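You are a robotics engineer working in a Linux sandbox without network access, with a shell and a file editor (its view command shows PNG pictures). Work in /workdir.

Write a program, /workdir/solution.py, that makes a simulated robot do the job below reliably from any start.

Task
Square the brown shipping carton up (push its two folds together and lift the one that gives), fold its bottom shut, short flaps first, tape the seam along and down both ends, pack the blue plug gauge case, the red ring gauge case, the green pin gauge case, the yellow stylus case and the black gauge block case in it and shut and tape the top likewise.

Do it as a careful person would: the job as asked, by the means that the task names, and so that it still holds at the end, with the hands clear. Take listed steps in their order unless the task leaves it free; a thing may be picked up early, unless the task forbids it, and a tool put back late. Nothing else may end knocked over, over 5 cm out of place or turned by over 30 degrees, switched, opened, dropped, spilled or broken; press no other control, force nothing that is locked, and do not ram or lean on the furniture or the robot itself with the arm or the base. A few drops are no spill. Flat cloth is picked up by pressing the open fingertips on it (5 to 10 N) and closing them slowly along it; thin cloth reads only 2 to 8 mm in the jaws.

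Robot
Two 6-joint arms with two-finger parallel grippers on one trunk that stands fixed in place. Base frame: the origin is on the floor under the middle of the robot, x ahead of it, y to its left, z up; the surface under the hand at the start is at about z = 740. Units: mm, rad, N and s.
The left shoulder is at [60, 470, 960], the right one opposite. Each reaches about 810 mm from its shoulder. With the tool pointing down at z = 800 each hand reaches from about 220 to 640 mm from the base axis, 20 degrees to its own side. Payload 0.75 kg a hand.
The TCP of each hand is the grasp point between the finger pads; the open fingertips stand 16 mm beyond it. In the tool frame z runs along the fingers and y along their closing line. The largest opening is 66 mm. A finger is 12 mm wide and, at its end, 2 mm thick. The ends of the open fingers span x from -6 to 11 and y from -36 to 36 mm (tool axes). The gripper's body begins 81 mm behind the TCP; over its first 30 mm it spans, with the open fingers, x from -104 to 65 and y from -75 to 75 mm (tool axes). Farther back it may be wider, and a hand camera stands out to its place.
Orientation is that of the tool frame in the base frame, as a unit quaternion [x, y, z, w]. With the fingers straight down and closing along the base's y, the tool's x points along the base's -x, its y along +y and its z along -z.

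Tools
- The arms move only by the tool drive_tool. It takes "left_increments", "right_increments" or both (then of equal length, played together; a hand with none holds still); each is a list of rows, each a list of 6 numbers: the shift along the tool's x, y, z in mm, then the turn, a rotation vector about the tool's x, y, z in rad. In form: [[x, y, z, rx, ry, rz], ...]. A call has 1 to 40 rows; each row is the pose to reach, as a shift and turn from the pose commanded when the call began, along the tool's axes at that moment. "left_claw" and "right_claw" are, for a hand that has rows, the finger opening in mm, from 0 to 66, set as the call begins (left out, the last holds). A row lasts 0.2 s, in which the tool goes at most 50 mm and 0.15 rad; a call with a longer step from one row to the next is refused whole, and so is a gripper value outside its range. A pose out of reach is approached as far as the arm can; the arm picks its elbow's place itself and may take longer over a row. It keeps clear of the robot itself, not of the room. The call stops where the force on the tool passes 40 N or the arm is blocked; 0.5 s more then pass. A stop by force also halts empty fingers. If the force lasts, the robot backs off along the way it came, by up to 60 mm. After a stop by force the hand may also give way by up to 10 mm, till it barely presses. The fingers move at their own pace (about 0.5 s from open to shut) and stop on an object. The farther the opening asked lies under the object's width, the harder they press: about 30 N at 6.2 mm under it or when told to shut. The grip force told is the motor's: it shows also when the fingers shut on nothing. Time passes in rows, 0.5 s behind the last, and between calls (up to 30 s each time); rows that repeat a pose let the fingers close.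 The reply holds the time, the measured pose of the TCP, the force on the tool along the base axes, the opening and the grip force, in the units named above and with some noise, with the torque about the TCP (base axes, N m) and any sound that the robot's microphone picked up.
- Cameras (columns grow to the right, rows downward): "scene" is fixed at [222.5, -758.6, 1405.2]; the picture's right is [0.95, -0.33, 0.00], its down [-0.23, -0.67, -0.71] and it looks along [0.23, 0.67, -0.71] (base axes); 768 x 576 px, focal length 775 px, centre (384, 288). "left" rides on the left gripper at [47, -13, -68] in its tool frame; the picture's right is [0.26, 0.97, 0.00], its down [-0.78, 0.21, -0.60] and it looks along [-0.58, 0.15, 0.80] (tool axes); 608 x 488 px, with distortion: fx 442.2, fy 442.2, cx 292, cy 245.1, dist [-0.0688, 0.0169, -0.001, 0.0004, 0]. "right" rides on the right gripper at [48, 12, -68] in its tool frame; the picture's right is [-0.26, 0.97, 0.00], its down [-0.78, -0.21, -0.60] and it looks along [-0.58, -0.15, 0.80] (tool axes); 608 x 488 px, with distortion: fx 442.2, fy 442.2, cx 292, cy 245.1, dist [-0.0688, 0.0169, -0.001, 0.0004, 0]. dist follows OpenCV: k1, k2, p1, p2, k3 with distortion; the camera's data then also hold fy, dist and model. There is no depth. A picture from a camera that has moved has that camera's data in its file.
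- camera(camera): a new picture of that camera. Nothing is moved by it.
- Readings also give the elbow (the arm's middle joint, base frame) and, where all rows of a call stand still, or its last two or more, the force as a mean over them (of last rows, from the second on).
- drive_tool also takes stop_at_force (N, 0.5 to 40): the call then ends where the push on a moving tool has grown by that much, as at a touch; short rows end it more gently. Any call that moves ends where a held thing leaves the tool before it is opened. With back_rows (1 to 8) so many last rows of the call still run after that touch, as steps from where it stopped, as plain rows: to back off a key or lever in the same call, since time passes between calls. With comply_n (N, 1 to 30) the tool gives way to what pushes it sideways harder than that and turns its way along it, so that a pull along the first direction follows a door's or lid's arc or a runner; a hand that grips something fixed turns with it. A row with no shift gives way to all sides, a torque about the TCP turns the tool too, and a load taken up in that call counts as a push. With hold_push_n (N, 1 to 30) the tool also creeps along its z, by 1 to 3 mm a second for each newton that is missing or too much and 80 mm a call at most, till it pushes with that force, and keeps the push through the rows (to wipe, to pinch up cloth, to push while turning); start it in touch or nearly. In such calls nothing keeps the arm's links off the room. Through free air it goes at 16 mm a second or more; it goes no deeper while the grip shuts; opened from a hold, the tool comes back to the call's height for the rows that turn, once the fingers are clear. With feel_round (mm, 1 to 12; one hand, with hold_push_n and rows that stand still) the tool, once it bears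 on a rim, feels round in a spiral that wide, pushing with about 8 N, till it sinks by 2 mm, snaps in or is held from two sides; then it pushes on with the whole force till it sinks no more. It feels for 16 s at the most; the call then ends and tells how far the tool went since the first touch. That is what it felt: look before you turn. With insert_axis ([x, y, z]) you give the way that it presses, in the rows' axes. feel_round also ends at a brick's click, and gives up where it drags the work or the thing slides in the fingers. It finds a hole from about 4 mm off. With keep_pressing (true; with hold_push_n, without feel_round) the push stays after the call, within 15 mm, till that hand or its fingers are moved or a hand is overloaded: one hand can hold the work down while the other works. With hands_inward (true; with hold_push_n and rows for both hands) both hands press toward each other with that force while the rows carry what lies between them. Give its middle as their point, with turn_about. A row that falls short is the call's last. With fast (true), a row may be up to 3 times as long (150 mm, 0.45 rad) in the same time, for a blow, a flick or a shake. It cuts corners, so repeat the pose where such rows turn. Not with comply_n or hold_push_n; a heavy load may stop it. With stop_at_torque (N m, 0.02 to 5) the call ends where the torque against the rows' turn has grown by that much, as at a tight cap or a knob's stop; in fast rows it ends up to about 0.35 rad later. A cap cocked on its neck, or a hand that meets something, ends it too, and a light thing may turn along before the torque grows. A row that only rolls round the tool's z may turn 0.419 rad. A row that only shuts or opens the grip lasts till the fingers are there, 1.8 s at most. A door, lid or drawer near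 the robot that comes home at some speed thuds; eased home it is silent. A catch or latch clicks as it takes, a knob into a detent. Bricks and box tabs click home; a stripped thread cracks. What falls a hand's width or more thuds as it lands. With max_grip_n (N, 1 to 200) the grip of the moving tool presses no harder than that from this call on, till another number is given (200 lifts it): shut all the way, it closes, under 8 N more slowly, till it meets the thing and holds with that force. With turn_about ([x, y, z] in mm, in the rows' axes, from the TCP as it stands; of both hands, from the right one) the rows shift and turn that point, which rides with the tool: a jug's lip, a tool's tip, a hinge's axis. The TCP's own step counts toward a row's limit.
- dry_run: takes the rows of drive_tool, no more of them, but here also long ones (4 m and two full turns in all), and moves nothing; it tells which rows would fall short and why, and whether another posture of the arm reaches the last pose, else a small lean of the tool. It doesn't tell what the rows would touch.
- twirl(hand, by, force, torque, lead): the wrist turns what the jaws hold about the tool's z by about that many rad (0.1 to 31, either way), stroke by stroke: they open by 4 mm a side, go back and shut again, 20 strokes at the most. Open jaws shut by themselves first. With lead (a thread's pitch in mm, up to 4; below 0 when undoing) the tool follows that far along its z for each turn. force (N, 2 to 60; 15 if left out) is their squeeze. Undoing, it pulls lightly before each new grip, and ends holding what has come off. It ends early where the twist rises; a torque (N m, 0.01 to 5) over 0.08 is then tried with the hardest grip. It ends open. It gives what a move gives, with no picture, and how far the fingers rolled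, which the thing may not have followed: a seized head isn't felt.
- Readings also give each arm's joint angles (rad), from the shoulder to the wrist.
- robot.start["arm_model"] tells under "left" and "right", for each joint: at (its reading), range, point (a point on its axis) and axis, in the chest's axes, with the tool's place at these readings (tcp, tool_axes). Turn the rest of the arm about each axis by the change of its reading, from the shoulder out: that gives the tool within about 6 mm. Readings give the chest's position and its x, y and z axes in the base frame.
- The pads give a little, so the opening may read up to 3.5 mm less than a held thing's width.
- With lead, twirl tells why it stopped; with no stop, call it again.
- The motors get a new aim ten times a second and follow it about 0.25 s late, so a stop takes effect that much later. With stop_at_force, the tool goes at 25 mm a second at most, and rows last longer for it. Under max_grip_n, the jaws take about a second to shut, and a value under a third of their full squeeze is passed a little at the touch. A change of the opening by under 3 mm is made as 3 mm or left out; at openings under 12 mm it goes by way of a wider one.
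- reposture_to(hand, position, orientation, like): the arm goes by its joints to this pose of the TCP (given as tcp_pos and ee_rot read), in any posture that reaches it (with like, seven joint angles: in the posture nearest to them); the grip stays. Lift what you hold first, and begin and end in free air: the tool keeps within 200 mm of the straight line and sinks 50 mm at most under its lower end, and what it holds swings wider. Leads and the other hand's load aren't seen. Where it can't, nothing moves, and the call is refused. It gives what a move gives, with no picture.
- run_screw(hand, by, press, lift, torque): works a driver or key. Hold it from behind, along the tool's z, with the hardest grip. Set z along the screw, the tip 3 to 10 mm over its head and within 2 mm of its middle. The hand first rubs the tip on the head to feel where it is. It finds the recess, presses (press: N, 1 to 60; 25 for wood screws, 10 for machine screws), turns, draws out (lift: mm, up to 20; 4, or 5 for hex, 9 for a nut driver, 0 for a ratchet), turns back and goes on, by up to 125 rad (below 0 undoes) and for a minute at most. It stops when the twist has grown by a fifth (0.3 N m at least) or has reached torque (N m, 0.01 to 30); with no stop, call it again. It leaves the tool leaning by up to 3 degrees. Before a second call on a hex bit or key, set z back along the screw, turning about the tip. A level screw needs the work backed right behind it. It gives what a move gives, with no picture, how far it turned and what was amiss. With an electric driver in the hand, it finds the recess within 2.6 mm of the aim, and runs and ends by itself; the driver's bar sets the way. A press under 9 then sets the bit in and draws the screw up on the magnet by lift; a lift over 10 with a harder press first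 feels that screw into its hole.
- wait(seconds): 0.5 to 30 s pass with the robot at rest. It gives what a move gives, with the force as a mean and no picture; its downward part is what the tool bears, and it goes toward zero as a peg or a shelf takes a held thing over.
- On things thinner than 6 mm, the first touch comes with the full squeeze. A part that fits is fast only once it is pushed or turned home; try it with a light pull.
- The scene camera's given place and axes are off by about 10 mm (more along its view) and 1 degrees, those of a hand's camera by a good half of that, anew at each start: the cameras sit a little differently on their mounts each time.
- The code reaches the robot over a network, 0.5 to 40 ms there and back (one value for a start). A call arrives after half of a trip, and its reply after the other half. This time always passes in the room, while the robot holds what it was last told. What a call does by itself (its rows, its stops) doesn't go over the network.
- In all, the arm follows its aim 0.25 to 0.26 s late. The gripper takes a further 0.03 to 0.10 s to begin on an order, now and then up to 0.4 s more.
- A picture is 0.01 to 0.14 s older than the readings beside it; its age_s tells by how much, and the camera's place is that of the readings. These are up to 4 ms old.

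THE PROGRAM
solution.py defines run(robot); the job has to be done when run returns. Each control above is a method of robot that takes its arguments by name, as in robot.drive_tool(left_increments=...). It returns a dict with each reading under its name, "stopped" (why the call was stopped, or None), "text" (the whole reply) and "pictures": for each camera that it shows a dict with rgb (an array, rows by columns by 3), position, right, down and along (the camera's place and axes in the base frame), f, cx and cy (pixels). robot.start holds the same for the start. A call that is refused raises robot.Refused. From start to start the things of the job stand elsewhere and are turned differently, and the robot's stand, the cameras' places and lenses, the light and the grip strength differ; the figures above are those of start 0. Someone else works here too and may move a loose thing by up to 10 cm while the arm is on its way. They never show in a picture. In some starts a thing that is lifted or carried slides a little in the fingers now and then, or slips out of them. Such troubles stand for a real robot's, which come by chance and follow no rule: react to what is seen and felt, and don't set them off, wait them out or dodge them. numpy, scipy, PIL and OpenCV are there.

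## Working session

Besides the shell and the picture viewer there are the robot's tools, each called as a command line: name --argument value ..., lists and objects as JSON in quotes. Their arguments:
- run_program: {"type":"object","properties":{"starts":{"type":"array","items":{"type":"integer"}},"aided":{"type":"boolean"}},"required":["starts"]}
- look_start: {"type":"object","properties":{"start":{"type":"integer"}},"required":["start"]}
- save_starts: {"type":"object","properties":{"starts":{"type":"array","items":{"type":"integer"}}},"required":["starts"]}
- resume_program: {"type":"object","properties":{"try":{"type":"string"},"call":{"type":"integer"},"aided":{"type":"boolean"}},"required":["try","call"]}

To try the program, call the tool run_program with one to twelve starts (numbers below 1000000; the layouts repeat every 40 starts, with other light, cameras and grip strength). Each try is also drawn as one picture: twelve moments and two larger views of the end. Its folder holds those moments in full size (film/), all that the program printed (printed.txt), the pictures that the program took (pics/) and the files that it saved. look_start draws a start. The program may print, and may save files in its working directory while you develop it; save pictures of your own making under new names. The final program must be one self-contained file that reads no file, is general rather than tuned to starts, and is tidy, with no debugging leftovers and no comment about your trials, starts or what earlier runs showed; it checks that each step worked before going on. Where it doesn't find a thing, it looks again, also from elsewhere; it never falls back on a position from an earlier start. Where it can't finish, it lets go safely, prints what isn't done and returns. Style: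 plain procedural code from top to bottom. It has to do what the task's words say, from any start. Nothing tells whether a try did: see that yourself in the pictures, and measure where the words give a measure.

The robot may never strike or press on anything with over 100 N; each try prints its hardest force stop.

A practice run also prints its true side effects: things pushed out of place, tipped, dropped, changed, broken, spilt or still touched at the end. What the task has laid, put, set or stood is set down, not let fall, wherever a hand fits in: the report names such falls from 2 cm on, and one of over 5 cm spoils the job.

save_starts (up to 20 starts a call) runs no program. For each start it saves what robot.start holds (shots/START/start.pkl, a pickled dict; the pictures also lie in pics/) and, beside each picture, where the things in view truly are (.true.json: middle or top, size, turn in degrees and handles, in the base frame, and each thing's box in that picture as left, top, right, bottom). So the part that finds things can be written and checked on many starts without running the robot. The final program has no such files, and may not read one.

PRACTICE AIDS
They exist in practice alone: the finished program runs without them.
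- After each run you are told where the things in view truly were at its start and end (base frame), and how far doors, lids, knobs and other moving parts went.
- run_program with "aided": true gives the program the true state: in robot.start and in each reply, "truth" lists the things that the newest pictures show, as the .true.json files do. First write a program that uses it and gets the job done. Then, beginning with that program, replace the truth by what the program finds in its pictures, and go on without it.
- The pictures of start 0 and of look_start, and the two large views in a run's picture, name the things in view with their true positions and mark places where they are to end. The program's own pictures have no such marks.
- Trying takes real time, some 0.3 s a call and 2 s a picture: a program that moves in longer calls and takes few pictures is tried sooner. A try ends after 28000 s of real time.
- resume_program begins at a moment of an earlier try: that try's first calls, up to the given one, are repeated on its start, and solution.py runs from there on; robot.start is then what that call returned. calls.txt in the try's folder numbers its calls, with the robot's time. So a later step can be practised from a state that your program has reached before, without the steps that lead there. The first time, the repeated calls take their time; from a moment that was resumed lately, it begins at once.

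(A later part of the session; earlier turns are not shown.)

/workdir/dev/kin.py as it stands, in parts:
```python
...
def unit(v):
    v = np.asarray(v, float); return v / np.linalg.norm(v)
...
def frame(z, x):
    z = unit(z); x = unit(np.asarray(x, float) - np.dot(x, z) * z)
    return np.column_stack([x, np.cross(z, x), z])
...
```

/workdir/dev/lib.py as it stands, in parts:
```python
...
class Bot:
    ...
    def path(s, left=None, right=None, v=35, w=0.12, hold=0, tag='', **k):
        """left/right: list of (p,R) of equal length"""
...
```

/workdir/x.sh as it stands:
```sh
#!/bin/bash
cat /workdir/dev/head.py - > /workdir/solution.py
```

```bash
cd /workdir; cat dev/lib.py; cat dev/kin.py; cat dev/cam.py; cat solution.py
```

```text
import sys, pickle, time
sys.path.insert(0,'/workdir/dev')
from kin import *
np.set_printoptions(precision=1, suppress=True, linewidth=200)
HANDS=('left','right')
OFF={'left':np.radians([0.33,0.1,0.1,-0.97,-0.47,0.]),'right':np.radians([0.47,0.0,-0.2,-1.53,0.37,0.42])}
def near(h,p,R,q0):
    c=[q for q in (ik(h,p,R),ik(h,p,R,True)) if q is not None]
    if not c: return None
    return min(c,key=lambda q:np.abs((q-q0+np.pi)%(2*np.pi)-np.pi).sum())
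def shift(h,p,R,q0,sg):
    q=near(h,p,R,q0)
    if q is None:
        a,A=fk(h,q0); c,C=fk(h,q0+sg*OFF[h]); return p+c-a,C@A.T@R,q0
    return (*fk(h,q+sg*OFF[h]),q)
class Bot:
    def __init__(s, robot, cmd=None):
        s.r=robot; s.o=dict(robot.start); s.log=[]; s.T={}; s.n=0
        s.note(robot.start)
        s.cmd={h:s.meas(h) for h in HANDS}; s.raw={h:s.read(h) for h in HANDS}
    def note(s,o):
        s.o.update(o)
        for t in o.get('truth',[]): s.T[t['name'].replace('brown shipping ','')]=dict(t,n=s.n)
        s.log.append(dict(o,n=s.n,cmd=dict(getattr(s,'cmd',{})),raw=dict(getattr(s,'raw',{}))))
    def read(s,h): return np.array(s.o[h+'_tcp_pos'],float), Rot.from_quat(s.o[h+'_ee_rot']).as_matrix()
    def meas(s,h): return shift(h,*s.read(h),s.q(h),1)[:2]
    def q(s,h): return np.delete(np.array(s.o[h+'_joint angles']),2)
    def call(s,name,**k):
        o=getattr(s.r,name)(**k); s.n+=1; s.note(o); return o
    def pic(s,*cs):
        for c in cs: o=s.call('camera',camera=c)
        return o['pictures'][cs[-1]]
    def angles(s):
        out=[]
        for k,t in sorted(s.T.items()):
            if t['n']==s.n and 'now' in t and abs(t['now'])>3 and 'back wall' not in k: out.append(''.join(w[0] for w in k.split()[1:]).upper()+f"={t['now']:.0f}")
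        for k in ('carton','red tape gun'):
            t=s.T.get(k)
            if t and t['n']==s.n: out.append(f"{k[-3:]}{np.array(t['centre']).astype(int)} y{t.get('yaw')} t{t.get('tilt')}")
        return ' '.join(out)
    def show(s,hs,tag=''):
        if getattr(s,'quiet',0): return
        for h in hs:
            p,R=s.meas(h); cp,cR=s.cmd[h]
            print(f"#{s.n} {tag} {h[0]} p{p.round().astype(int)} e{(p-cp).round().astype(int)} r{np.degrees(rv(R@cR.T)).round().astype(int)} F{np.array(s.o[h+'_ft_force']).round().astype(int)} w{s.o[h+'_gripper_width']:.0f}", (s.o['stopped'] or '')[11:75], end=' | ')
        print(s.angles())
        for k in s.log[-1]:
            if not k.startswith(('left_','right_','chest','left joints','right joints')) and k not in('stopped','text','time_s','truth','pictures','n','cmd','raw','stops so far') and not k.startswith('stopped'): print('   >>',k,s.log[-1][k])
    def path(s, left=None, right=None, v=35, w=0.12, hold=0, tag='', **k):
        """left/right: list of (p,R) of equal length"""
        W={h:[s.cmd[h]]+[(np.array(p,float),R) for p,R in l] for h,l in (('left',left),('right',right)) if l}
        P={h:[] for h in W}
        for i in range(len(next(iter(W.values())))-1):
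            n=max(int(max(np.linalg.norm(W[h][i+1][0]-W[h][i][0])/v,np.linalg.norm(rv(W[h][i+1][1]@W[h][i][1].T))/w))+1 for h in W)
            for h in W:
                (p0,A),(p1,B)=W[h][i:i+2]; r=rv(B@A.T)
                P[h]+=[(p0+(p1-p0)*(j+1)/n,mat(r*(j+1)/n)@A) for j in range(n)]
        for h in W:
            P[h]+=[P[h][-1]]*hold
            worst=max(reach(h,*x) for x in P[h])
            if worst>600: print('  !! reach',h,worst)
        N=len(next(iter(P.values())))
        for a in range(0,N,40):
            kk=dict(k); off={}
            for h in W:
                p0,A=s.raw[h]; q=s.q(h); rows=[]
                for p,R in P[h][a:a+40]:
                    p,R,q=shift(h,p,R,q,-1)
                    if abs(q[4])<0.15 or np.any(q<LIM[:,0]) or np.any(q>LIM[:,1]): raise RuntimeError(f'joint {h} {q} {p}')
                    rows.append([float(x) for x in np.r_[A.T@(p-p0),rv(A.T@R)]])
                kk[h+'_increments']=rows; s.raw[h]=(p,R)
                s.cmd[h]=P[h][a:a+40][-1]
            o=s.call('drive_tool',**kk)
            if o['stopped']:
                for h in W: s.cmd[h]=s.meas(h); s.raw[h]=s.read(h)
                s.log[-1].update(cmd=dict(s.cmd),raw=dict(s.raw))
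                break
        s.show(W,tag)
        return o
    def go(s,h,p,R=None,**k):
        return s.path(**{h:[(p,s.cmd[h][1] if R is None else R)]},**k)
    def by(s,h,d,**k): return s.go(h,s.cmd[h][0]+np.array(d,float),**k)
    def claw(s,h,w,hold=2,**k): return s.path(**{h:[s.cmd[h]],h+'_claw':w},hold=hold,**k)
    def post(s,h,p,R,like=None):
        k={} if like is None else dict(like=[float(x) for x in np.insert(like,2,0)])
        s.cmd[h]=(np.array(p,float),R); p,R,_=shift(h,p,R,s.q(h) if like is None else like,-1); s.raw[h]=(p,R)
        o=s.call('reposture_to',hand=h,position=[float(x) for x in p],orientation=[float(x) for x in Rot.from_matrix(R).as_quat()],**k)
        s.show([h],'post'); return o
    def fine(s,h,p,R=None,n=3,tol=1.5,**k):
        R=s.cmd[h][1] if R is None else R; p=np.array(p,float); s.quiet=True; s.go(h,p,R,**k)
        for i in range(n):
            m,M=s.meas(h)
            if np.linalg.norm(m-p)<tol: break
            s.go(h,s.cmd[h][0]+p-m,R@M.T@s.cmd[h][1])
        s.quiet=False; print('fine',h,s.meas(h)[0]-p,np.degrees(rv(s.meas(h)[1]@R.T)),'#',s.n)
    def resume(s,run,n):
        l=[l for l in pickle.load(open(f'/workdir/runs/{run}/log.pkl','rb')) if l['n']==n][0]; s.cmd=l['cmd']; s.raw=l['raw']; s.n=n
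    def save(s): pickle.dump(s.log,open('log.pkl','wb'))
def resume_cmd(run,n):
    L=pickle.load(open(f'/workdir/runs/{run}/log.pkl','rb'))
    return [l for l in L if l['n']==n][0]['cmd']
rad=np.radians
def carton_truth(things):
    """origin = middle of the front wall's inner face; columns: a (to the right wall), b (to the top), c (to the back wall)"""
    T={t['name'].replace('brown shipping carton','').strip():t for t in things if 'carton' in t['name']}
    th=None
    for k in ('left wall','right wall','back wall'):
        if k in T: th=rad(T[k]['now'] if k!='back wall' else 180-T[k]['now'])
    def model(th):
        d=np.array([np.cos(th),0,np.sin(th)]); n=np.array([np.sin(th),0,-np.cos(th)])
        Wl={'front':(np.zeros(3),Z),'right':(115*X+80*d,-n),'back':(160*d,-Z),'left':(-115*X+80*d,n)}
        A=[];B=[]
        for k,t in T.items():
            w=k.split()
            if k=='': A.append(-1.5*Z);B.append(t['centre'])
            elif k=='inside': pass
            elif w[1]=='wall': m,i=Wl[w[0]]; A.append(m-1.5*i);B.append(t['centre'])
            else:
                m,i=Wl[w[0]]; s=1 if w[1]=='top' else -1; f=rad(t['now'])
                pv=m-1.5*i+s*Y*(50.5 if w[0] in('front','back') else 47)
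                A+=[pv,pv+40*(np.cos(f)*s*Y+np.sin(f)*i)]; B+=[t['pivot'],t['centre']]
        A=np.array(A);B=np.array(B,float)
        U,S,V=np.linalg.svd((B-B.mean(0)).T@(A-A.mean(0))); R=U@np.diag([1,1,np.linalg.det(U@V)])@V
        p=B.mean(0)-R@A.mean(0)
        return np.abs(A@R.T+p-B).max(),p,R,th
    if th is None: return min((model(t) for t in rad(np.arange(0,130,1.))),key=lambda r:r[0])[1:]
    return model(th)[1:]
Bot.ct=lambda s: carton_truth(s.o['truth'])

def look(h,eye,at,up=Z):
    """tool pose that puts the hand camera at eye, looking at `at`"""
    Mp=np.array([47.4,12.5*SIDE[h],-67.7]); a=unit([-0.577,-0.153*SIDE[h],0.803]); d=unit([-0.776,-0.205*SIDE[h],-0.597])
    f=unit(np.array(at,float)-eye); R=frame(f,up)@frame(a,d).T
    return np.array(eye,float)-R@Mp,R
def gun_truth(t):
    """roll-centre origin (mid height) and axes from centre, handle, yaw, tilt (ambiguous near vertical; fit)"""
    from scipy.optimize import least_squares
    c=np.array(t['centre']); h=np.array(t['handles'][0]); best=None
    def res(r):
        R=mat(r); return np.r_[R@[-94,-17,0]-(h-c),2*(np.degrees(np.arccos(R[2,2]))-t['tilt']),(np.abs(R[2])@[307,125,58]-np.diff(t['foot_top_z']))*0.5]
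    return c,h,res
import numpy as np
from scipy.spatial.transform import Rotation as Rot
SIDE = {'left': -1.0, 'right': 1.0}
SH = {'left': np.array([60., 470., 960.]), 'right': np.array([60., -470., 960.])}
UP, FORE, HAND = np.hypot(60, 300), 300., 199.8
BEND = np.arctan2(60, 300)
LIM = np.array([[-3.054, 3.054], [-1.815, 1.221], [0.035, 3.106], [-3.054, 3.054], [-1.832, 2.199], [-3.054, 3.054]])
R0 = np.array([[0, 0, 1.], [0, 1, 0], [-1, 0, 0]])
X, Y, Z = np.eye(3)
def rot(axis, a):
    axis = np.asarray(axis, float)
    return Rot.from_rotvec(axis / np.linalg.norm(axis) * a).as_matrix()
def unit(v):
    v = np.asarray(v, float); return v / np.linalg.norm(v)
def rv(R): return Rot.from_matrix(R).as_rotvec()
def mat(r): return Rot.from_rotvec(r).as_matrix()
def fk(h, q, full=False):
    s = SIDE[h]
    A = rot(Z, s * q[0])
    e = SH[h] + A @ rot(Y, q[1]) @ np.array([60., 0, 300.])
    B = A @ rot(Y, q[1] + q[2] - np.pi / 2)
    w = e + B[:, 0] * FORE
    C = B @ rot(X, s * q[3]); D = C @ rot(Y, q[4])
    R = D @ rot(X, s * q[5]) @ R0
    p = w + R[:, 2] * HAND
    if full:
        return p, R, [SH[h], SH[h], e, w, w, w], [s * Z, A[:, 1], A[:, 1], s * B[:, 0], C[:, 1], s * D[:, 0]]
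    return p, R
def ik(h, p, R, flip=False):
    s = SIDE[h]
    w = np.asarray(p) - R[:, 2] * HAND - SH[h]
    r = np.hypot(w[0], w[1]); d = np.linalg.norm(w)
    if d > UP + FORE - 0.01: return None
    q1 = np.arctan2(w[1], w[0])
    a = np.arccos((UP**2 + d * d - FORE**2) / (2 * UP * d))
    g = np.arccos((UP**2 + FORE**2 - d * d) / (2 * UP * FORE))
    q2 = np.arctan2(r, w[2]) - a - BEND
    q3 = np.pi - g + BEND
    B = rot(Z, q1) @ rot(Y, q2 + q3 - np.pi / 2)
    M = B.T @ R @ R0.T
    q5 = np.arccos(np.clip(M[0, 0], -1, 1)); q4 = np.arctan2(M[1, 0], -M[2, 0]); q6 = np.arctan2(M[0, 1], M[0, 2])
    if flip: q5 = -q5; q4 -= np.pi * np.sign(q4); q6 -= np.pi * np.sign(q6)
    return np.array([s * q1, q2, q3, s * q4, q5, s * q6])
def frame(z, x):
    z = unit(z); x = unit(np.asarray(x, float) - np.dot(x, z) * z)
    return np.column_stack([x, np.cross(z, x), z])
def reach(h, p, R): return np.linalg.norm(np.asarray(p) - R[:, 2] * HAND - SH[h])
import numpy as np, cv2
class Cam:
    def __init__(s,d):
        s.p=np.array(d['position'],float); R=np.column_stack([d['right'],d['down'],d['along']]); U,_,V=np.linalg.svd(R); s.R=U@V
        s.K=np.array([[d['f'],0,d['cx']],[0,d.get('fy',d['f']),d['cy']],[0,0,1.]]); s.d=np.array(d.get('dist',np.zeros(5)),float); s.im=d.get('rgb')
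    def proj(s,P):
        c=(np.asarray(P,float)-s.p)@s.R; z=np.maximum(c[...,2],1e-3); x=c[...,0]/z; y=c[...,1]/z; r=np.minimum(x*x+y*y,4); k1,k2,p1,p2,k3=s.d
        g=1+r*(k1+r*(k2+r*k3))
        return np.stack([s.K[0,0]*(x*g+2*p1*x*y+p2*(r+2*x*x))+s.K[0,2],s.K[1,1]*(y*g+p1*(r+2*y*y)+2*p2*x*y)+s.K[1,2]],-1)
    def norm(s,uv): return cv2.undistortPointsIter(np.array(uv,float).reshape(-1,1,2),s.K,s.d,None,None,(3,30,1e-9)).reshape(-1,2)
    def ray(s,uv):
        n=s.norm(uv); return np.c_[n,np.ones(len(n))]@s.R.T
    def hit(s,uv,z):
        r=s.ray(uv); return s.p+r*((z-s.p[2])/r[:,2])[:,None]
    def ortho(s,x0,x1,y0,y1,z,res=1.,im=None,interp=cv2.INTER_LINEAR):
        """rows: x from x1 down to x0; columns: y from y1 down to y0"""
        xs=np.arange(x1,x0,-res); ys=np.arange(y1,y0,-res); P=np.stack(np.broadcast_arrays(xs[:,None],ys[None,:],float(z)),-1)
        uv=s.proj(P).astype(np.float32); uv[((P-s.p)@s.R[:,2])<10]=-10
        return cv2.remap(s.im if im is None else im,uv[...,0],uv[...,1],interp)
import sys; sys.path.insert(0,'/workdir/dev')
from lib import *
def run(robot):
    b=Bot(robot)
    try: main(b)
    finally: b.save(); print(' '*1500)
def main(b):
    P=np.array([400,-150,1000.])
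    b.path(left=[look('left',[400,130,1040],P+[0,0,50],-Z)],right=[(P,frame(-Z,-X))])
    b.pic('left')
    b.go('right',P,frame(-Z,-Y)); b.pic('left'); b.claw('right',0,hold=3); b.pic('left')
    b.go('right',P,frame(-Z,-X)); b.pic('left'); b.claw('right',66,hold=3)
    b.path(left=[([380,150,950],frame(-Z,Y))],right=[([400,-400,950],frame(-Z,-Y))])
    b.pic('scene','right')
    b.quiet=True
    for tl,tr in ((25,0),(25,-12),(25,10),(10,0),(10,-12),(10,10),(0,0)):
        b.quiet=True
        C,R,th=b.ct(); C[2]=740; u=-R[:,0]; u[2]=0; w=np.cross(u,Z)
        FL=C+118*u; FR=C-278*u; HG=C-115*u
        a=rad(tl); RL=frame(-Z*np.cos(a)-u*np.sin(a),u)
        a=rad(tr); RR=frame(-Z*np.cos(a)+u*np.sin(a),-u)
        tipL=lambda p:(p-RL@[-4,0,16],RL)
        tipR=lambda p:(p-RR@[-4,0,16],RR)
        if reach('left',*tipL(FL))>600: continue
        b.path(left=[tipL(FL+u*10+Z*40)],right=[tipR(FR-u*10+Z*70)])
        b.path(left=[tipL(FL+u*10-Z*5)],right=[tipR(FR-u*10-Z*5)],v=12)
        b.path(left=[tipL(FL-u*12-Z*4)],right=[tipR(FR+u*18-Z*2)],v=8,hold=2)
        b.quiet=False
        b.path(right=[tipR(FR+u*18+Z*20)],v=4,hold=2,tag=f'{tl},{tr}')
        b.path(right=[tipR(FR+u*18+Z*35)],v=4,hold=2,tag=f'{tl},{tr}')
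        b.quiet=True
        b.path(right=[tipR(FR+u*5+Z*0)],v=8)
        b.path(left=[tipL(FL+u*10),tipL(FL+u*10+Z*40)],right=[tipR(FR-u*10),tipR(FR-u*10+Z*70)],v=15)
        print('rest',b.angles())
```

View /workdir/start0/pics/000_scene.png

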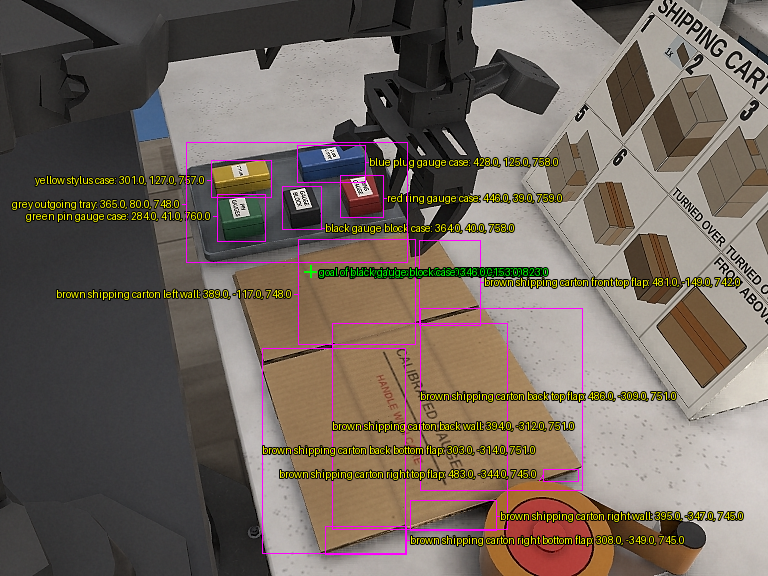

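```bash
cd /workdir; ls tmp pics runs/014_start38 runs/014_start38/film runs/007_start31 shots/38 shots/38/pics; cat runs/007_start31/printed.txt | head -40; cat shots/38/pics/000_scene.true.json | head -150
```

```text
pics:

runs/007_start31:
calls.txt
film
film.png
log.pkl
pics
printed.txt
solution.py

runs/014_start38:
calls.txt
film
film.png
log.pkl
pics
printed.txt
solution.py

runs/014_start38/film:
00_0s.png
01_13s.png
02_21s.png
03_26s.png
04_38s.png
05_49s.png
06_54s.png
07_67s.png
08_78s.png
09_91s.png
10_97s.png
11_106s.png

shots/38:
pics
start.pkl

shots/38/pics:
000_left.json
000_left.png
000_left.true.json
000_right.json
000_right.png
000_right.true.json
000_scene.json
000_scene.png
000_scene.true.json

tmp:
a.png
acc_left.png
acc_right.png
b.png
ba.py
ba_008_start38.pkl
crop.py
err.py
grip.py
m0.png
m20.png
mont.py
orth.py
sfm.py
sfm_008_start38.pkl
tile.py
true38.pkl
#1  l p[ 388  256 1025] e[ 2 -4 -6] r[0 1 0] F[ 6 -4  2] w66  | #1  r p[ 400 -479  992] e[ 0  1 -8] r[1 1 0] F[2 0 0] w66  | BBF=0 BTF=0 BW=178 LBF=0 LTF=0 LW=2 ton[423 -91 742] y-92.0 t0 gun[ 430 -463  769] y12.0 t0
#3  l p[431  55 838] e[2 2 5] r[0 0 0] F[-6  4  1] w66  | #3  r p[ 413 -389  842] e[2 2 6] r[1 0 0] F[2 0 3] w66  | BBF=0 BTF=0 BW=178 FBF=0 LBF=0 LTF=0 LW=2 ton[423 -91 742] y-92.0 t0 gun[ 430 -463  769] y12.0 t0
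#4 z10 l p[430  52 772] e[0 0 0] r[0 0 0] F[ 1 -2  0] w66 row 10 (right hand): the force on the tool passed its limit at 4 | #4 z10 r p[ 429 -383  801] e[0 0 0] r[0 0 0] F[-2  0  6] w66 row 10 (right hand): the force on the tool passed its limit at 4 | BTF=0 BW=178 FBF=0 FTF=0 LBF=0 LTF=0 LW=2 ton[423 -91 742] y-92.0 t0 gun[ 435 -457  772] y4.0 t9
#5 z0 l p[432  51 770] e[0 0 0] r[0 0 0] F[ 0 -2 -1] w66 row 6 (right hand): the force on the tool passed its limit at 44 | #5 z0 r p[ 433 -383  800] e[0 0 0] r[0 0 0] F[0 0 6] w66 row 6 (right hand): the force on the tool passed its limit at 44 | BTF=0 BW=178 FBF=0 FTF=0 LBF=0 LTF=0 LW=2 ton[423 -91 742] y-92.0 t0 gun[ 439 -456  772] y3.0 t9
#6 z-8 l p[432  50 770] e[0 0 0] r[0 0 0] F[0 1 1] w66 row 6 (right hand): the force on the tool passed its limit at 41 | #6 z-8 r p[ 436 -382  800] e[0 0 0] r[0 0 0] F[-3 -1  6] w66 row 6 (right hand): the force on the tool passed its limit at 41 | BTF=0 BW=178 FBF=0 FTF=0 LBF=0 LTF=0 LW=2 ton[423 -91 742] y-92.0 t0 gun[ 440 -455  772] y2.0 t9
#10  l p[434  34 760] e[ 5  1 10] r[-1 -1  0] F[-5  7  6] w66  | #10  r p[ 415 -372  757] e[ 3 -1  4] r[ 0 -1  0] F[-1 -2  2] w66  | BBF=0 BTF=0 BW=178 LBF=0 LTF=0 LW=2 RTF=-0 RW=2 ton[422 -92 743] y-92.0 t1
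#11  l p[434  35 760] e[ 6  2 10] r[ 0 -1  0] F[-5  9  9] w66  | #11  r p[ 415 -370  757] e[  3 -14   4] r[-1  0  0] F[ -6 -15   6] w66  | BTF=0 BW=178 FTF=0 LBF=0 LTF=0 LW=2 RTF=0 RW=2 ton[422 -91 743] y-92.0 t1
#15 arc5 r p[ 410 -370  759] e[ -2 -15  -9] r[-1  1 -2] F[ 0 -8 -3] w66  | BBF=0 BTF=0 BW=178 FTF=0 LBF=0 LTF=0 LW=2 RW=2 ton[421 -91 743] y-93.0 t1
#16 arc10 r p[ 408 -370  767] e[ -4 -16 -13] r[-1  2 -2] F[ -1 -11  -4] w66  | BBF=0 BTF=0 BW=178 FTF=0 LBF=0 LTF=0 LW=2 RW=2 ton[420 -91 746] y-93.0 t1
#17 arc20 r p[ 407 -364  790] e[ -6 -17 -12] r[-2  2  0] F[ -2 -11  -4] w66  | BBF=0 BTF=0 BW=171 FTF=0 LBF=0 LTF=0 LW=9 RW=9 ton[411 -87 747] y-92.0 t1
#18 arc30 r p[ 410 -356  813] e[ -3 -21 -11] r[-2  2  0] F[ -3 -16   0] w66  | BBF=0 BTF=0 BW=158 FTF=1 LBF=0 LTF=0 LW=22 RW=22 ton[411 -87 743] y-91.0 t1
#19 arc45 r p[ 415 -338  845] e[  1 -29  -6] r[-3  1  0] F[ -6 -25   9] w65  | BBF=0 BTF=0 BW=145 FTF=1 LBF=0 LTF=1 LW=35 RW=35 ton[413 -86 744] y-91.0 t1
#20 arc60 r p[ 420 -306  877] e[  5 -30   4] r[-3  0  1] F[-10 -25  19] w66  | BBF=0 BTF=0 BW=129 FTF=0 LBF=0 LTF=3 LW=51 RW=51 ton[418 -84 743] y-91.0 t1
#21 arc75 r p[ 423 -293  889] e[0 0 0] r[0 0 0] F[3 0 2] w66 row 4 (right hand): the force on the tool passed its limit at 42 | BBF=0 BTF=0 BW=123 FTF=0 LBF=0 LTF=2 LW=57 RW=57 ton[420 -85 743] y-91.0 t0
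#22 arc90 r p[ 425 -248  904] e[0 0 0] r[0 0 0] F[ 1 -1  3] w66 row 10 (right hand): the force on the tool passed its limit at 4 | BBF=0 BTF=0 BW=105 FTF=0 LBF=0 LTF=2 LW=75 RW=75 ton[421 -84 742] y-91.0 t0
#26  r p[ 421 -308  897] e[-1  0 -7] r[0 1 0] F[7 5 0] w66  | BBF=0 BTF=0 BW=160 FTF=0 LBF=0 LTF=1 LW=20 RTF=-0 RW=20 ton[422 -83 742] y-91.0 t0
#27  r p[ 418 -366  898] e[-1  2 -6] r[0 1 0] F[ 6  2 -1] w66  | BW=160 FBF=0 FTF=0 LBF=0 LTF=1 LW=20 RBF=-0 RTF=-0 RW=20 ton[422 -83 742] y-91.0 t0
BW=160 FBF=0 FTF=0 LBF=0 LTF=1 LW=20 RBF=-0 RTF=-0 RW=20 ton[422 -83 742] y-91.0 t0
                                                                                                                                                                                                                                                                                                                                                                                                                                                                                                                                                                                                                                                                                                                                                                                                                                                                                                                                                                                                                                                                                                                                                                                                                                                                                                                                                                                                                                                                                                                                                            
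{"time_s": 0.0, "things": [{"name": "brown shipping carton", "centre": [410.0, -100.0, 742.0], "size": [230.0, 101.0, 4.0], "yaw": -90.0, "tilt": 0, "foot_top_z": [740.0, 743.0]}, {"name": "blue plug gauge case", "centre": [492.0, 206.0, 758.0], "size": [36.0, 90.0, 28.0], "yaw": -90.0, "tilt": 0, "foot_top_z": [744.0, 772.0], "box": [336, 190, 387, 222]}, {"name": "brown shipping carton inside", "top": [365.0, -100.0, 823.0], "size": [218.0, 148.0], "yaw": -90.0}, {"name": "red ring gauge case", "centre": [512.0, 120.0, 759.0], "size": [48.0, 48.0, 30.0], "yaw": -90.0, "tilt": 0, "foot_top_z": [744.0, 774.0], "box": [370, 217, 404, 251]}, {"name": "green pin gauge case", "centre": [350.0, 120.0, 760.0], "size": [48.0, 52.0, 32.0], "yaw": -90.0, "tilt": 0, "foot_top_z": [744.0, 776.0], "box": [281, 236, 317, 272]}, {"name": "yellow stylus case", "centre": [365.0, 206.0, 757.0], "size": [36.0, 75.0, 26.0], "yaw": -90.0, "tilt": 0, "foot_top_z": [744.0, 770.0], "box": [275, 206, 318, 236]}, {"name": "black gauge block case", "centre": [430.0, 120.0, 758.0], "size": [50.0, 40.0, 28.0], "yaw": -90.0, "tilt": 0, "foot_top_z": [744.0, 772.0], "box": [328, 228, 358, 261]}, {"name": "grey outgoing tray", "centre": [430.0, 160.0, 748.0], "size": [190.0, 270.0, 16.0], "yaw": -90.0, "tilt": 0, "foot_top_z": [740.0, 756.0], "box": [255, 184, 423, 289]}, {"name": "brown shipping carton left bottom flap", "centre": [323.0, -65.0, 748.0], "handles": [[290.0, -91.0, 749.0]], "moves": "turns", "axis": [0.0, -1.0, 0.03], "pivot": [363.0, -65.0, 748.0], "now": 0.0, "shut_open": [90.0, 0.0], "box": [275, 303, 349, 393]}, {"name": "brown shipping carton front bottom flap", "centre": [319.0, -100.0, 742.0], "handles": [[286.0, -63.0, 742.0]], "moves": "turns", "axis": [0.0, 1.0, 0.0], "pivot":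 [359.0, -100.0, 742.0], "now": 0.0, "shut_open": [90.0, 0.0], "box": [273, 316, 346, 433]}, {"name": "brown shipping carton left wall", "centre": [410.0, -65.0, 748.0], "moves": "turns", "axis": [-1.0, 0.0, 0.0], "pivot": [410.0, -145.0, 749.0], "now": 2.0, "shut_open": [90.0, 0.0], "box": [322, 288, 408, 378]}, {"name": "brown shipping carton back bottom flap", "centre": [319.0, -260.0, 751.0], "handles": [[286.0, -297.0, 751.0]], "moves": "turns", "axis": [0.0, -1.0, 0.0], "pivot": [359.0, -260.0, 751.0], "now": 0.0, "shut_open": [90.0, 0.0], "box": [295, 381, 397, 549]}, {"name": "brown shipping carton back wall", "centre": [410.0, -260.0, 751.0], "moves": "turns", "axis": [-1.0, 0.0, 0.0], "pivot": [410.0, -375.0, 749.0], "now": 178.0, "shut_open": [90.0, 0.0], "box": [346, 361, 473, 531]}, {"name": "brown shipping carton right bottom flap", "centre": [323.0, -295.0, 745.0], "handles": [[290.0, -269.0, 744.0]], "moves": "turns", "axis": [0.0, 1.0, -0.03], "pivot": [363.0, -295.0, 745.0], "now": -0.0, "shut_open": [90.0, 0.0], "box": [340, 528, 397, 549]}, {"name": "brown shipping carton left top flap", "centre": [497.0, -65.0, 748.0], "handles": [[530.0, -65.0, 748.0]], "moves": "turns", "axis": [0.0, 1.0, -0.03], "pivot": [457.0, -65.0, 748.0], "now": 0.0, "shut_open": [90.0, 0.0], "box": [376, 278, 456, 361]}, {"name": "brown shipping carton front top flap", "centre": [501.0, -100.0, 742.0], "handles": [[534.0, -100.0, 742.0]], "moves": "turns", "axis": [0.0, -1.0, 0.0], "pivot": [461.0, -100.0, 742.0], "now": 0.0, "shut_open": [90.0, 0.0], "box": [411, 279, 458, 363]}]}
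```

```bash
cd /workdir; ls runs/008_start38/pics | grep png | wc -l; ls runs/005_start3/pics runs/006_start13/pics runs/004_start38/pics| grep png | head -60; cat tmp/tile.py; cat runs/008_start38/solution.py | tail -40; cat runs/011_start38/solution.py | tail -40; cat runs/012_start38/solution.py | tail -40
```

```text
122
000_left.png
000_right.png
000_scene.png
002_right.png
004_right.png
007_right.png
008_scene.png
000_left.png
000_right.png
000_scene.png
002_left.png
003_right.png
004_scene.png
013_left.png
014_right.png
015_scene.png
019_left.png
020_right.png
021_scene.png
032_left.png
033_right.png
034_scene.png
039_scene.png
000_left.png
000_right.png
000_scene.png
002_scene.png
import sys, cv2, numpy as np
# tile.py out cols width files...
out=sys.argv[1]; cols=int(sys.argv[2]); W=int(sys.argv[3]); ims=[]
for f in sys.argv[4:]:
    im=cv2.imread(f); H=int(W*0.78)
    s=min(W/im.shape[1],H/im.shape[0])
    r=cv2.resize(im,None,fx=s,fy=s,interpolation=cv2.INTER_AREA if s<1 else cv2.INTER_CUBIC)
    c=np.zeros((H,W,3),np.uint8); c[:min(H,r.shape[0]),:min(W,r.shape[1])]=r[:H,:W]
    cv2.putText(c,f.split('/')[-1][:-4],(4,16),0,0.5,(0,255,255),1)
    ims.append(c)
while len(ims)%cols: ims.append(np.zeros_like(ims[0]))
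cv2.imwrite(out,np.vstack([np.hstack(ims[i:i+cols]) for i in range(0,len(ims),cols)]))
import sys; sys.path.insert(0,'/workdir/dev')
from lib import *
def run(robot):
    b=Bot(robot)
    try: main(b)
    finally: b.save(); print(' '*1500)
def main(b):
    rng=np.random.default_rng(1)
    CAM={'left':(np.array([47,-13,-68.]),np.array([-0.58,0.15,0.8])),'right':(np.array([48,12,-68.]),np.array([-0.58,-0.15,0.8]))}
    D=frame(-Z,-X)
    park={'left':([330,520,1050],D),'right':([330,-520,1050],D)}
    b.path(left=[park['left']],right=[park['right']])
    b.pic('scene')
    for h in HANDS:
        s=SIDE[h]; P=[]
        while len(P)<55:
            p=np.array([rng.uniform(300,490),-s*rng.uniform(-200,450),rng.uniform(880,1080)])
            R=Rot.random(random_state=rng).as_matrix()
            if R[2,2]>0.1: continue
            q=ik(h,p,R)
            if q is None or reach(h,p,R)>590 or np.any(q<LIM[:,0]+.2) or np.any(q>LIM[:,1]-.2) or abs(q[3])>1.9 or abs(q[5])>2.4 or q[4]<0.3: continue
            c=p+R@CAM[h][0]; a=R@CAM[h][1]
            if a[2]>-0.55: continue
            g=c+a*(745-c[2])/a[2]
            if not(330<g[0]<600 and -450<g[1]<200): continue
            body=np.array([p+R@[x,y,z] for x in(-104,65) for y in(-75,75) for z in(-81,-200)])
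            if body[:,2].min()<900 or body[:,0].max()>590: continue
            P.append((q,p,R))
        q0=b.q(h)
        while P:
            i=np.argmin([np.abs(x[0]-q0).max() for x in P]); q0,p,R=P.pop(i)
            try: b.post(h,p,R,q0)
            except Exception as e: print('refused',e); continue
            b.pic(h)
        b.post(h,*park[h],ik(h,*park[h]))
        for w in (66,40,20,0):
            b.claw(h,w,hold=4); b.pic(h)
import sys; sys.path.insert(0,'/workdir/dev')
from lib import *
def run(robot):
    b=Bot(robot)
    try: main(b)
    finally: b.save(); print(' '*1500)
def main(b):
    t=rad(10); D=frame(-Z*np.cos(t)+X*np.sin(t),-X)
    e=look('left',[420,130,960],[410,-200,830])
    b.path(left=[e],right=[([335,-487,880],D)])
    b.pic('right','scene')
    b.fine('right',[335,-487,830],D)
    b.fine('right',[335,-487,768],D,v=15)
    b.claw('right',0,hold=4); print(b.o['right_finger_force'])
    b.by('right',[10,0,60],v=8)
    b.by('right',[30,0,60],v=8)
    b.by('right',[30,0,60],v=8)
    b.by('right',[0,0,100],v=15)
    b.pic('right','left')
    print(b.call('wait',seconds=2)['right_mean force'],b.T['red tape gun'])
    b.go('right',[420,-330,1080],frame(-Z,-X),w=0.06,v=20)
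    b.pic('right','left','scene')
    print(b.T['red tape gun'], b.q('right'))
import sys; sys.path.insert(0,'/workdir/dev')
from lib import *
def run(robot):
    b=Bot(robot)
    try: main(b)
    finally: b.save(); print(' '*1500)
def main(b):
    b.resume('011_start38',21)
    ro=np.array([-12,-33,258.])
    def G(p,d):
        R=rot(X,rad(-d))@frame(-Z,-X); return np.array(p,float)-R@ro,R
    def st(tag=''):
        p,R=b.meas('right'); print('     roller',p+R@ro, b.o['right_moment'])
    e=look('left',[330,-10,860],[410,-220,790])
    b.path(left=[e],right=[G([410,-170,820],-20)],v=20)
    b.pic('left'); st()
    for z in (780,765,755,745):
        b.path(right=[G([410,-170,z],-20)],v=5,hold=2); st()
    b.pic('left')
    for y in (-190,-220,-260,-300):
        b.path(right=[G([410,y,745],-20)],v=5,hold=0); st()
    b.pic('left')
    b.path(right=[G([410,-300,790],-20)],v=5,hold=0); st()
    b.pic('left')
    for d in (0,20,35):
        b.path(right=[G([410,-300,790],d)],v=8,hold=0); st()
    b.pic('left','scene')
```

```bash
cd /workdir; python3 tmp/tile.py tmp/a.png 2 760 runs/004_start38/pics/004_right.png runs/004_start38/pics/007_right.png runs/004_start38/pics/002_right.png runs/012_start38/pics/$(ls runs/012_start38/pics | grep left.png | sed -n 3p)
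```

```text
(no output)
```

View /workdir/tmp/a.png

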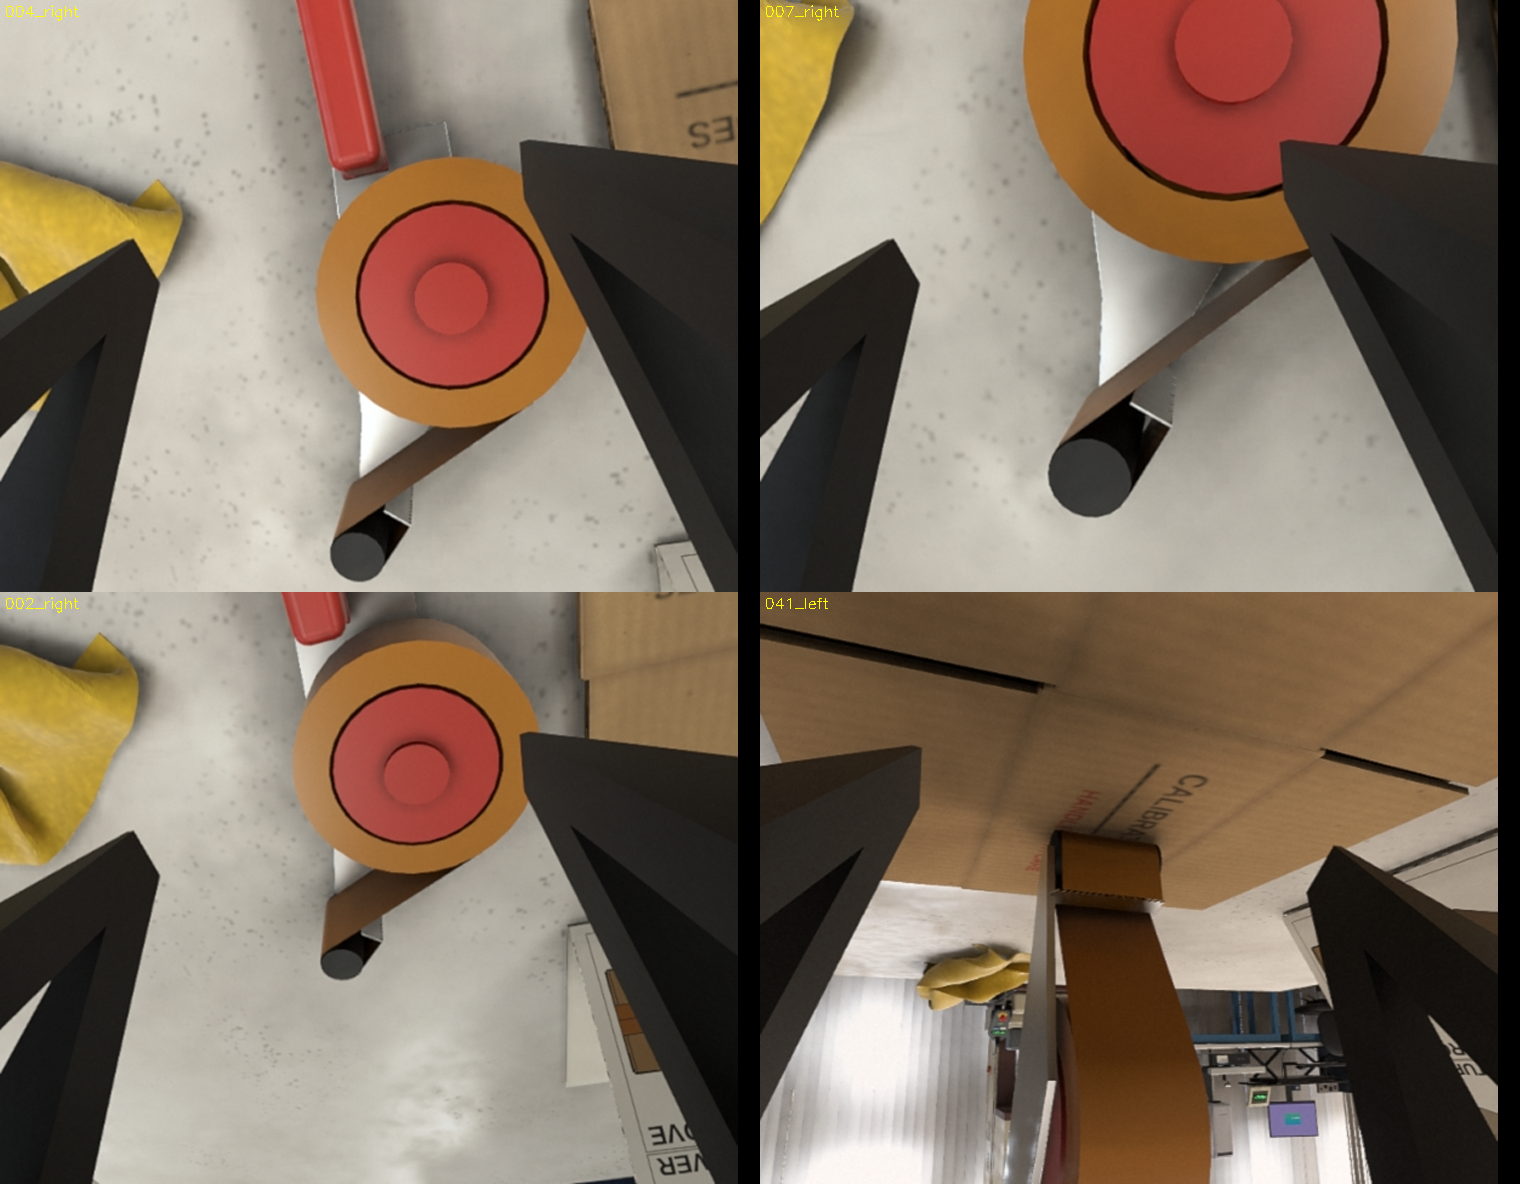

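```bash
cd /workdir; python3 tmp/tile.py tmp/a.png 2 760 runs/002_start1/pics/*.png | head; ls runs/002_start1/pics; tail -20 runs/002_start1/solution.py
```

```text
000_left.json
000_left.png
000_right.json
000_right.png
000_scene.json
000_scene.pngtail: cannot open 'runs/002_start1/solution.py' for reading: No such file or directory
```

View /workdir/tmp/a.png

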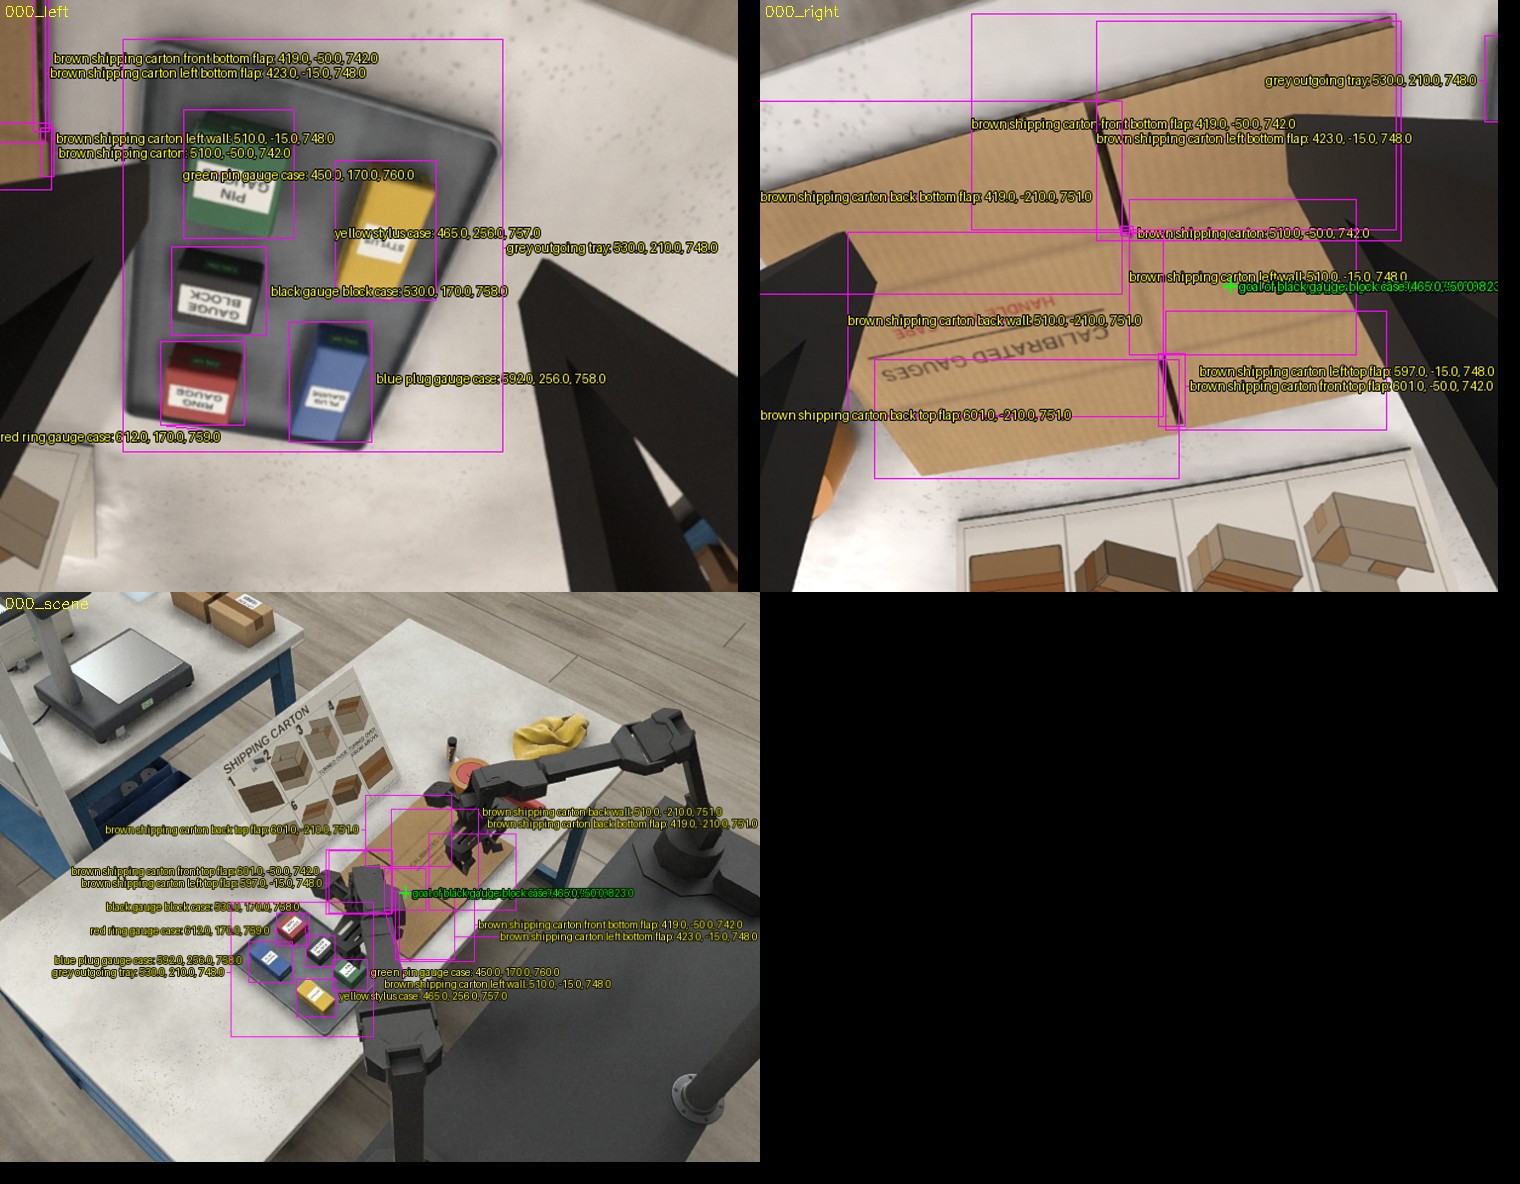

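```bash
cd /workdir; ./x.sh <<'E'
def main(b):
    b.path(left=[([400,150,950],frame(-Z,Y))],right=[([400,-400,950],frame(-Z,-Y))])
    b.pic('right','scene')
    C,R,th=b.ct(); C[2]=743.5; u=-R[:,0]; u[2]=0; u=unit(u)
    def RL(a): a=rad(a); return frame(-Z*np.cos(a)-u*np.sin(a),u)
    def RR(a): a=rad(a); return frame(-Z*np.cos(a)-u*np.sin(a),-u)
    L=lambda p,a=27:(p-RL(a)@[-5,0,13],RL(a))
    Rt=lambda p,a=0:(p-RR(a)@[-8,0,6],RR(a))
    FL=C+118*u; FR=C-278*u+Z*6
    b.path(left=[L(FL+u*10+Z*40)],right=[Rt(FR-u*10+Z*70)])
    b.path(left=[L(FL+u*10-Z*7)],right=[Rt(FR-u*10-Z*7)],v=12)
    b.path(left=[L(FL-u*18-Z*6)],right=[Rt(FR+u*20-Z*2)],v=8,hold=2)
    def pose(t):
        s=130*(1-np.cos(rad(min(t,90)))); d=-u*np.cos(rad(t))+Z*np.sin(rad(t))
        k=np.interp(t,[0,12,35],[20,20,8])
        return L(FL-u*(s+k-2)-Z*5), Rt(C-u*(115+s)+d*(163-k),np.interp(t,[20,100],[0,25]))
    t0=2
    for t in (8,14,25,45,70,90,100):
        P=[pose(x) for x in np.linspace(t0,t,4)[1:]]; t0=t
        b.path(left=[p[0] for p in P],right=[p[1] for p in P],v=6 if t<30 else 12,tag=str(t))
        if t in(14,45,100): b.pic('scene')
    b.pic('left','right','scene')
E
```

```text
(no output)
```

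run_program --starts '[38]' --aided true

```text
start 38: the program crashed; ended at 16 s after 13 calls; force stops 0; side effects: rp carton back is still touched; rp carton left is still touched; picture: runs/015_start38/film.png
truly, at the start (base frame, mm): brown shipping carton middle [410.0, -100.0, 742.0], turned -90.0 degrees; blue plug gauge case middle [492.0, 206.0, 758.0], turned -90.0 degrees; brown shipping carton inside top [365.0, -100.0, 823.0], turned -90.0 degrees; red ring gauge case middle [512.0, 120.0, 759.0], turned -90.0 degrees; green pin gauge case middle [350.0, 120.0, 760.0], turned -90.0 degrees; yellow stylus case middle [365.0, 206.0, 757.0], turned -90.0 degrees; black gauge block case middle [430.0, 120.0, 758.0], turned -90.0 degrees; grey outgoing tray middle [430.0, 160.0, 748.0], turned -90.0 degrees; brown shipping carton left bottom flap middle [323.0, -65.0, 748.0], turned to 0.0 degrees (shut 90.0, open 0.0); brown shipping carton front bottom flap middle [319.0, -100.0, 742.0], turned to 0.0 degrees (shut 90.0, open 0.0); brown shipping carton left wall middle [410.0, -65.0, 748.0], turned to 2.0 degrees (shut 90.0, open 0.0); brown shipping carton back bottom flap middle [319.0, -260.0, 751.0], turned to 0.0 degrees (shut 90.0, open 0.0); brown shipping carton back wall middle [410.0, -260.0, 751.0], turned to 178.0 degrees (shut 90.0, open 0.0); brown shipping carton right bottom flap middle [323.0, -295.0, 745.0], turned to -0.0 degrees (shut 90.0, open 0.0); brown shipping carton left top flap middle [497.0, -65.0, 748.0], turned to 0.0 degrees (shut 90.0, open 0.0); brown shipping carton front top flap middle [501.0, -100.0, 742.0], turned to 0.0 degrees (shut 90.0, open 0.0)
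truly, at the end (base frame, mm): brown shipping carton middle [412.0, -174.0, 743.0], turned -91.0 degrees; blue plug gauge case middle [492.0, 206.0, 758.0], turned -90.0 degrees; red ring gauge case middle [512.0, 120.0, 759.0], turned -90.0 degrees; green pin gauge case middle [350.0, 120.0, 760.0], turned -90.0 degrees; yellow stylus case middle [365.0, 206.0, 757.0], turned -90.0 degrees; black gauge block case middle [430.0, 120.0, 758.0], turned -90.0 degrees; brown shipping carton left wall middle [413.0, -95.0, 819.0], turned to 63.5 degrees (shut 90.0, open 0.0); brown shipping carton right wall middle [410.0, -328.0, 814.0], turned to 63.5 degrees (shut 90.0, open 0.0); brown shipping carton left top flap middle [501.0, -95.0, 819.0], turned to -0.9 degrees (shut 90.0, open 0.0); brown shipping carton back wall middle [411.0, -248.0, 889.0], turned to 116.5 degrees (shut 90.0, open 0.0); brown shipping carton right top flap middle [497.0, -328.0, 814.0], turned to 1.1 degrees (shut 90.0, open 0.0); brown shipping carton right bottom flap middle [323.0, -326.0, 814.0], turned to 0.4 degrees (shut 90.0, open 0.0); brown shipping carton left bottom flap middle [326.0, -93.0, 819.0], turned to 0.0 degrees (shut 90.0, open 0.0); brown shipping carton back top flap middle [502.0, -249.0, 890.0], turned to -0.8 degrees (shut 90.0, open 0.0); brown shipping carton back bottom flap middle [320.0, -246.0, 889.0], turned to 0.0 degrees (shut 90.0, open 0.0); brown shipping carton front bottom flap middle [321.0, -173.0, 744.0], turned to 0.4 degrees (shut 90.0, open 0.0)
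truly, parts that move: brown shipping carton left bottom flap turns from 90 (shut) to 0 (open) degrees: 0 at the start, 0 to 0 on the way, 0 at the end; brown shipping carton front bottom flap turns from 90 (shut) to 0 (open) degrees: 0 at the start, 0 to 0.4 on the way, 0.4 at the end; brown shipping carton left wall turns from 90 (shut) to 0 (open) degrees: 2 at the start, 2 to 63.5 on the way, 63.5 at the end; brown shipping carton back bottom flap turns from 90 (shut) to 0 (open) degrees: 0 at the start, 0 to 0 on the way, 0 at the end; brown shipping carton back wall turns from 90 (shut) to 0 (open) degrees: 178 at the start, 116.5 to 178 on the way, 116.5 at the end; brown shipping carton right bottom flap turns from 90 (shut) to 0 (open) degrees: -0 at the start, -0 to 0.4 on the way, 0.4 at the end; brown shipping carton left top flap turns from 90 (shut) to 0 (open) degrees: 0 at the start, -0.9 to 0 on the way, -0.9 at the end; brown shipping carton front top flap turns from 90 (shut) to 0 (open) degrees: 0 at the start, 0 to 1.2 on the way, 1.2 at the end
 -10  -2] r[ 0  0 -2] F[ 1 -8  6] w66  | LW=64 RW=63 ton[ 412 -174  743] y-91.0 t1
  !! reach left 600.6848559320821
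                                                                                                                                                                                                                                                                                                                                                                                                                                                                                                                                                                                                                                                                                                                                                                                                                                                                                                                                                                                                                                                                                                                                                                                                                                                                                                                                                                                                                                                                                                                                                            
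Traceback (most recent call last):
  File "solution.py", line 5, in run
    try: main(b)
         ~~~~^^^
  File "solution.py", line 26, in main
    b.path(left=[p[0] for p in P],right=[p[1] for p in P],v=6 if t<30 else 12,tag=str(t))
    ~~~~~~^^^^^^^^^^^^^^^^^^^^^^^^^^^^^^^^^^^^^^^^^^^^^^^^^^^^^^^^^^^^^^^^^^^^^^^^^^^^^^^
  File "/workdir/dev/lib.py", line 69, in path
    if abs(q[4])<0.15 or np.any(q<LIM[:,0]) or np.any(q>LIM[:,1]): raise RuntimeError(f'joint {h} {q} {p}')
                                                                   ^^^^^^^^^^^^^^^^^^^^^^^^^^^^^^^^^^^^^^^^
RuntimeError: joint left [ 0.9  1.2  0.6  0.3  1.  -0.8] [410.6 -99.5 750. ]
```

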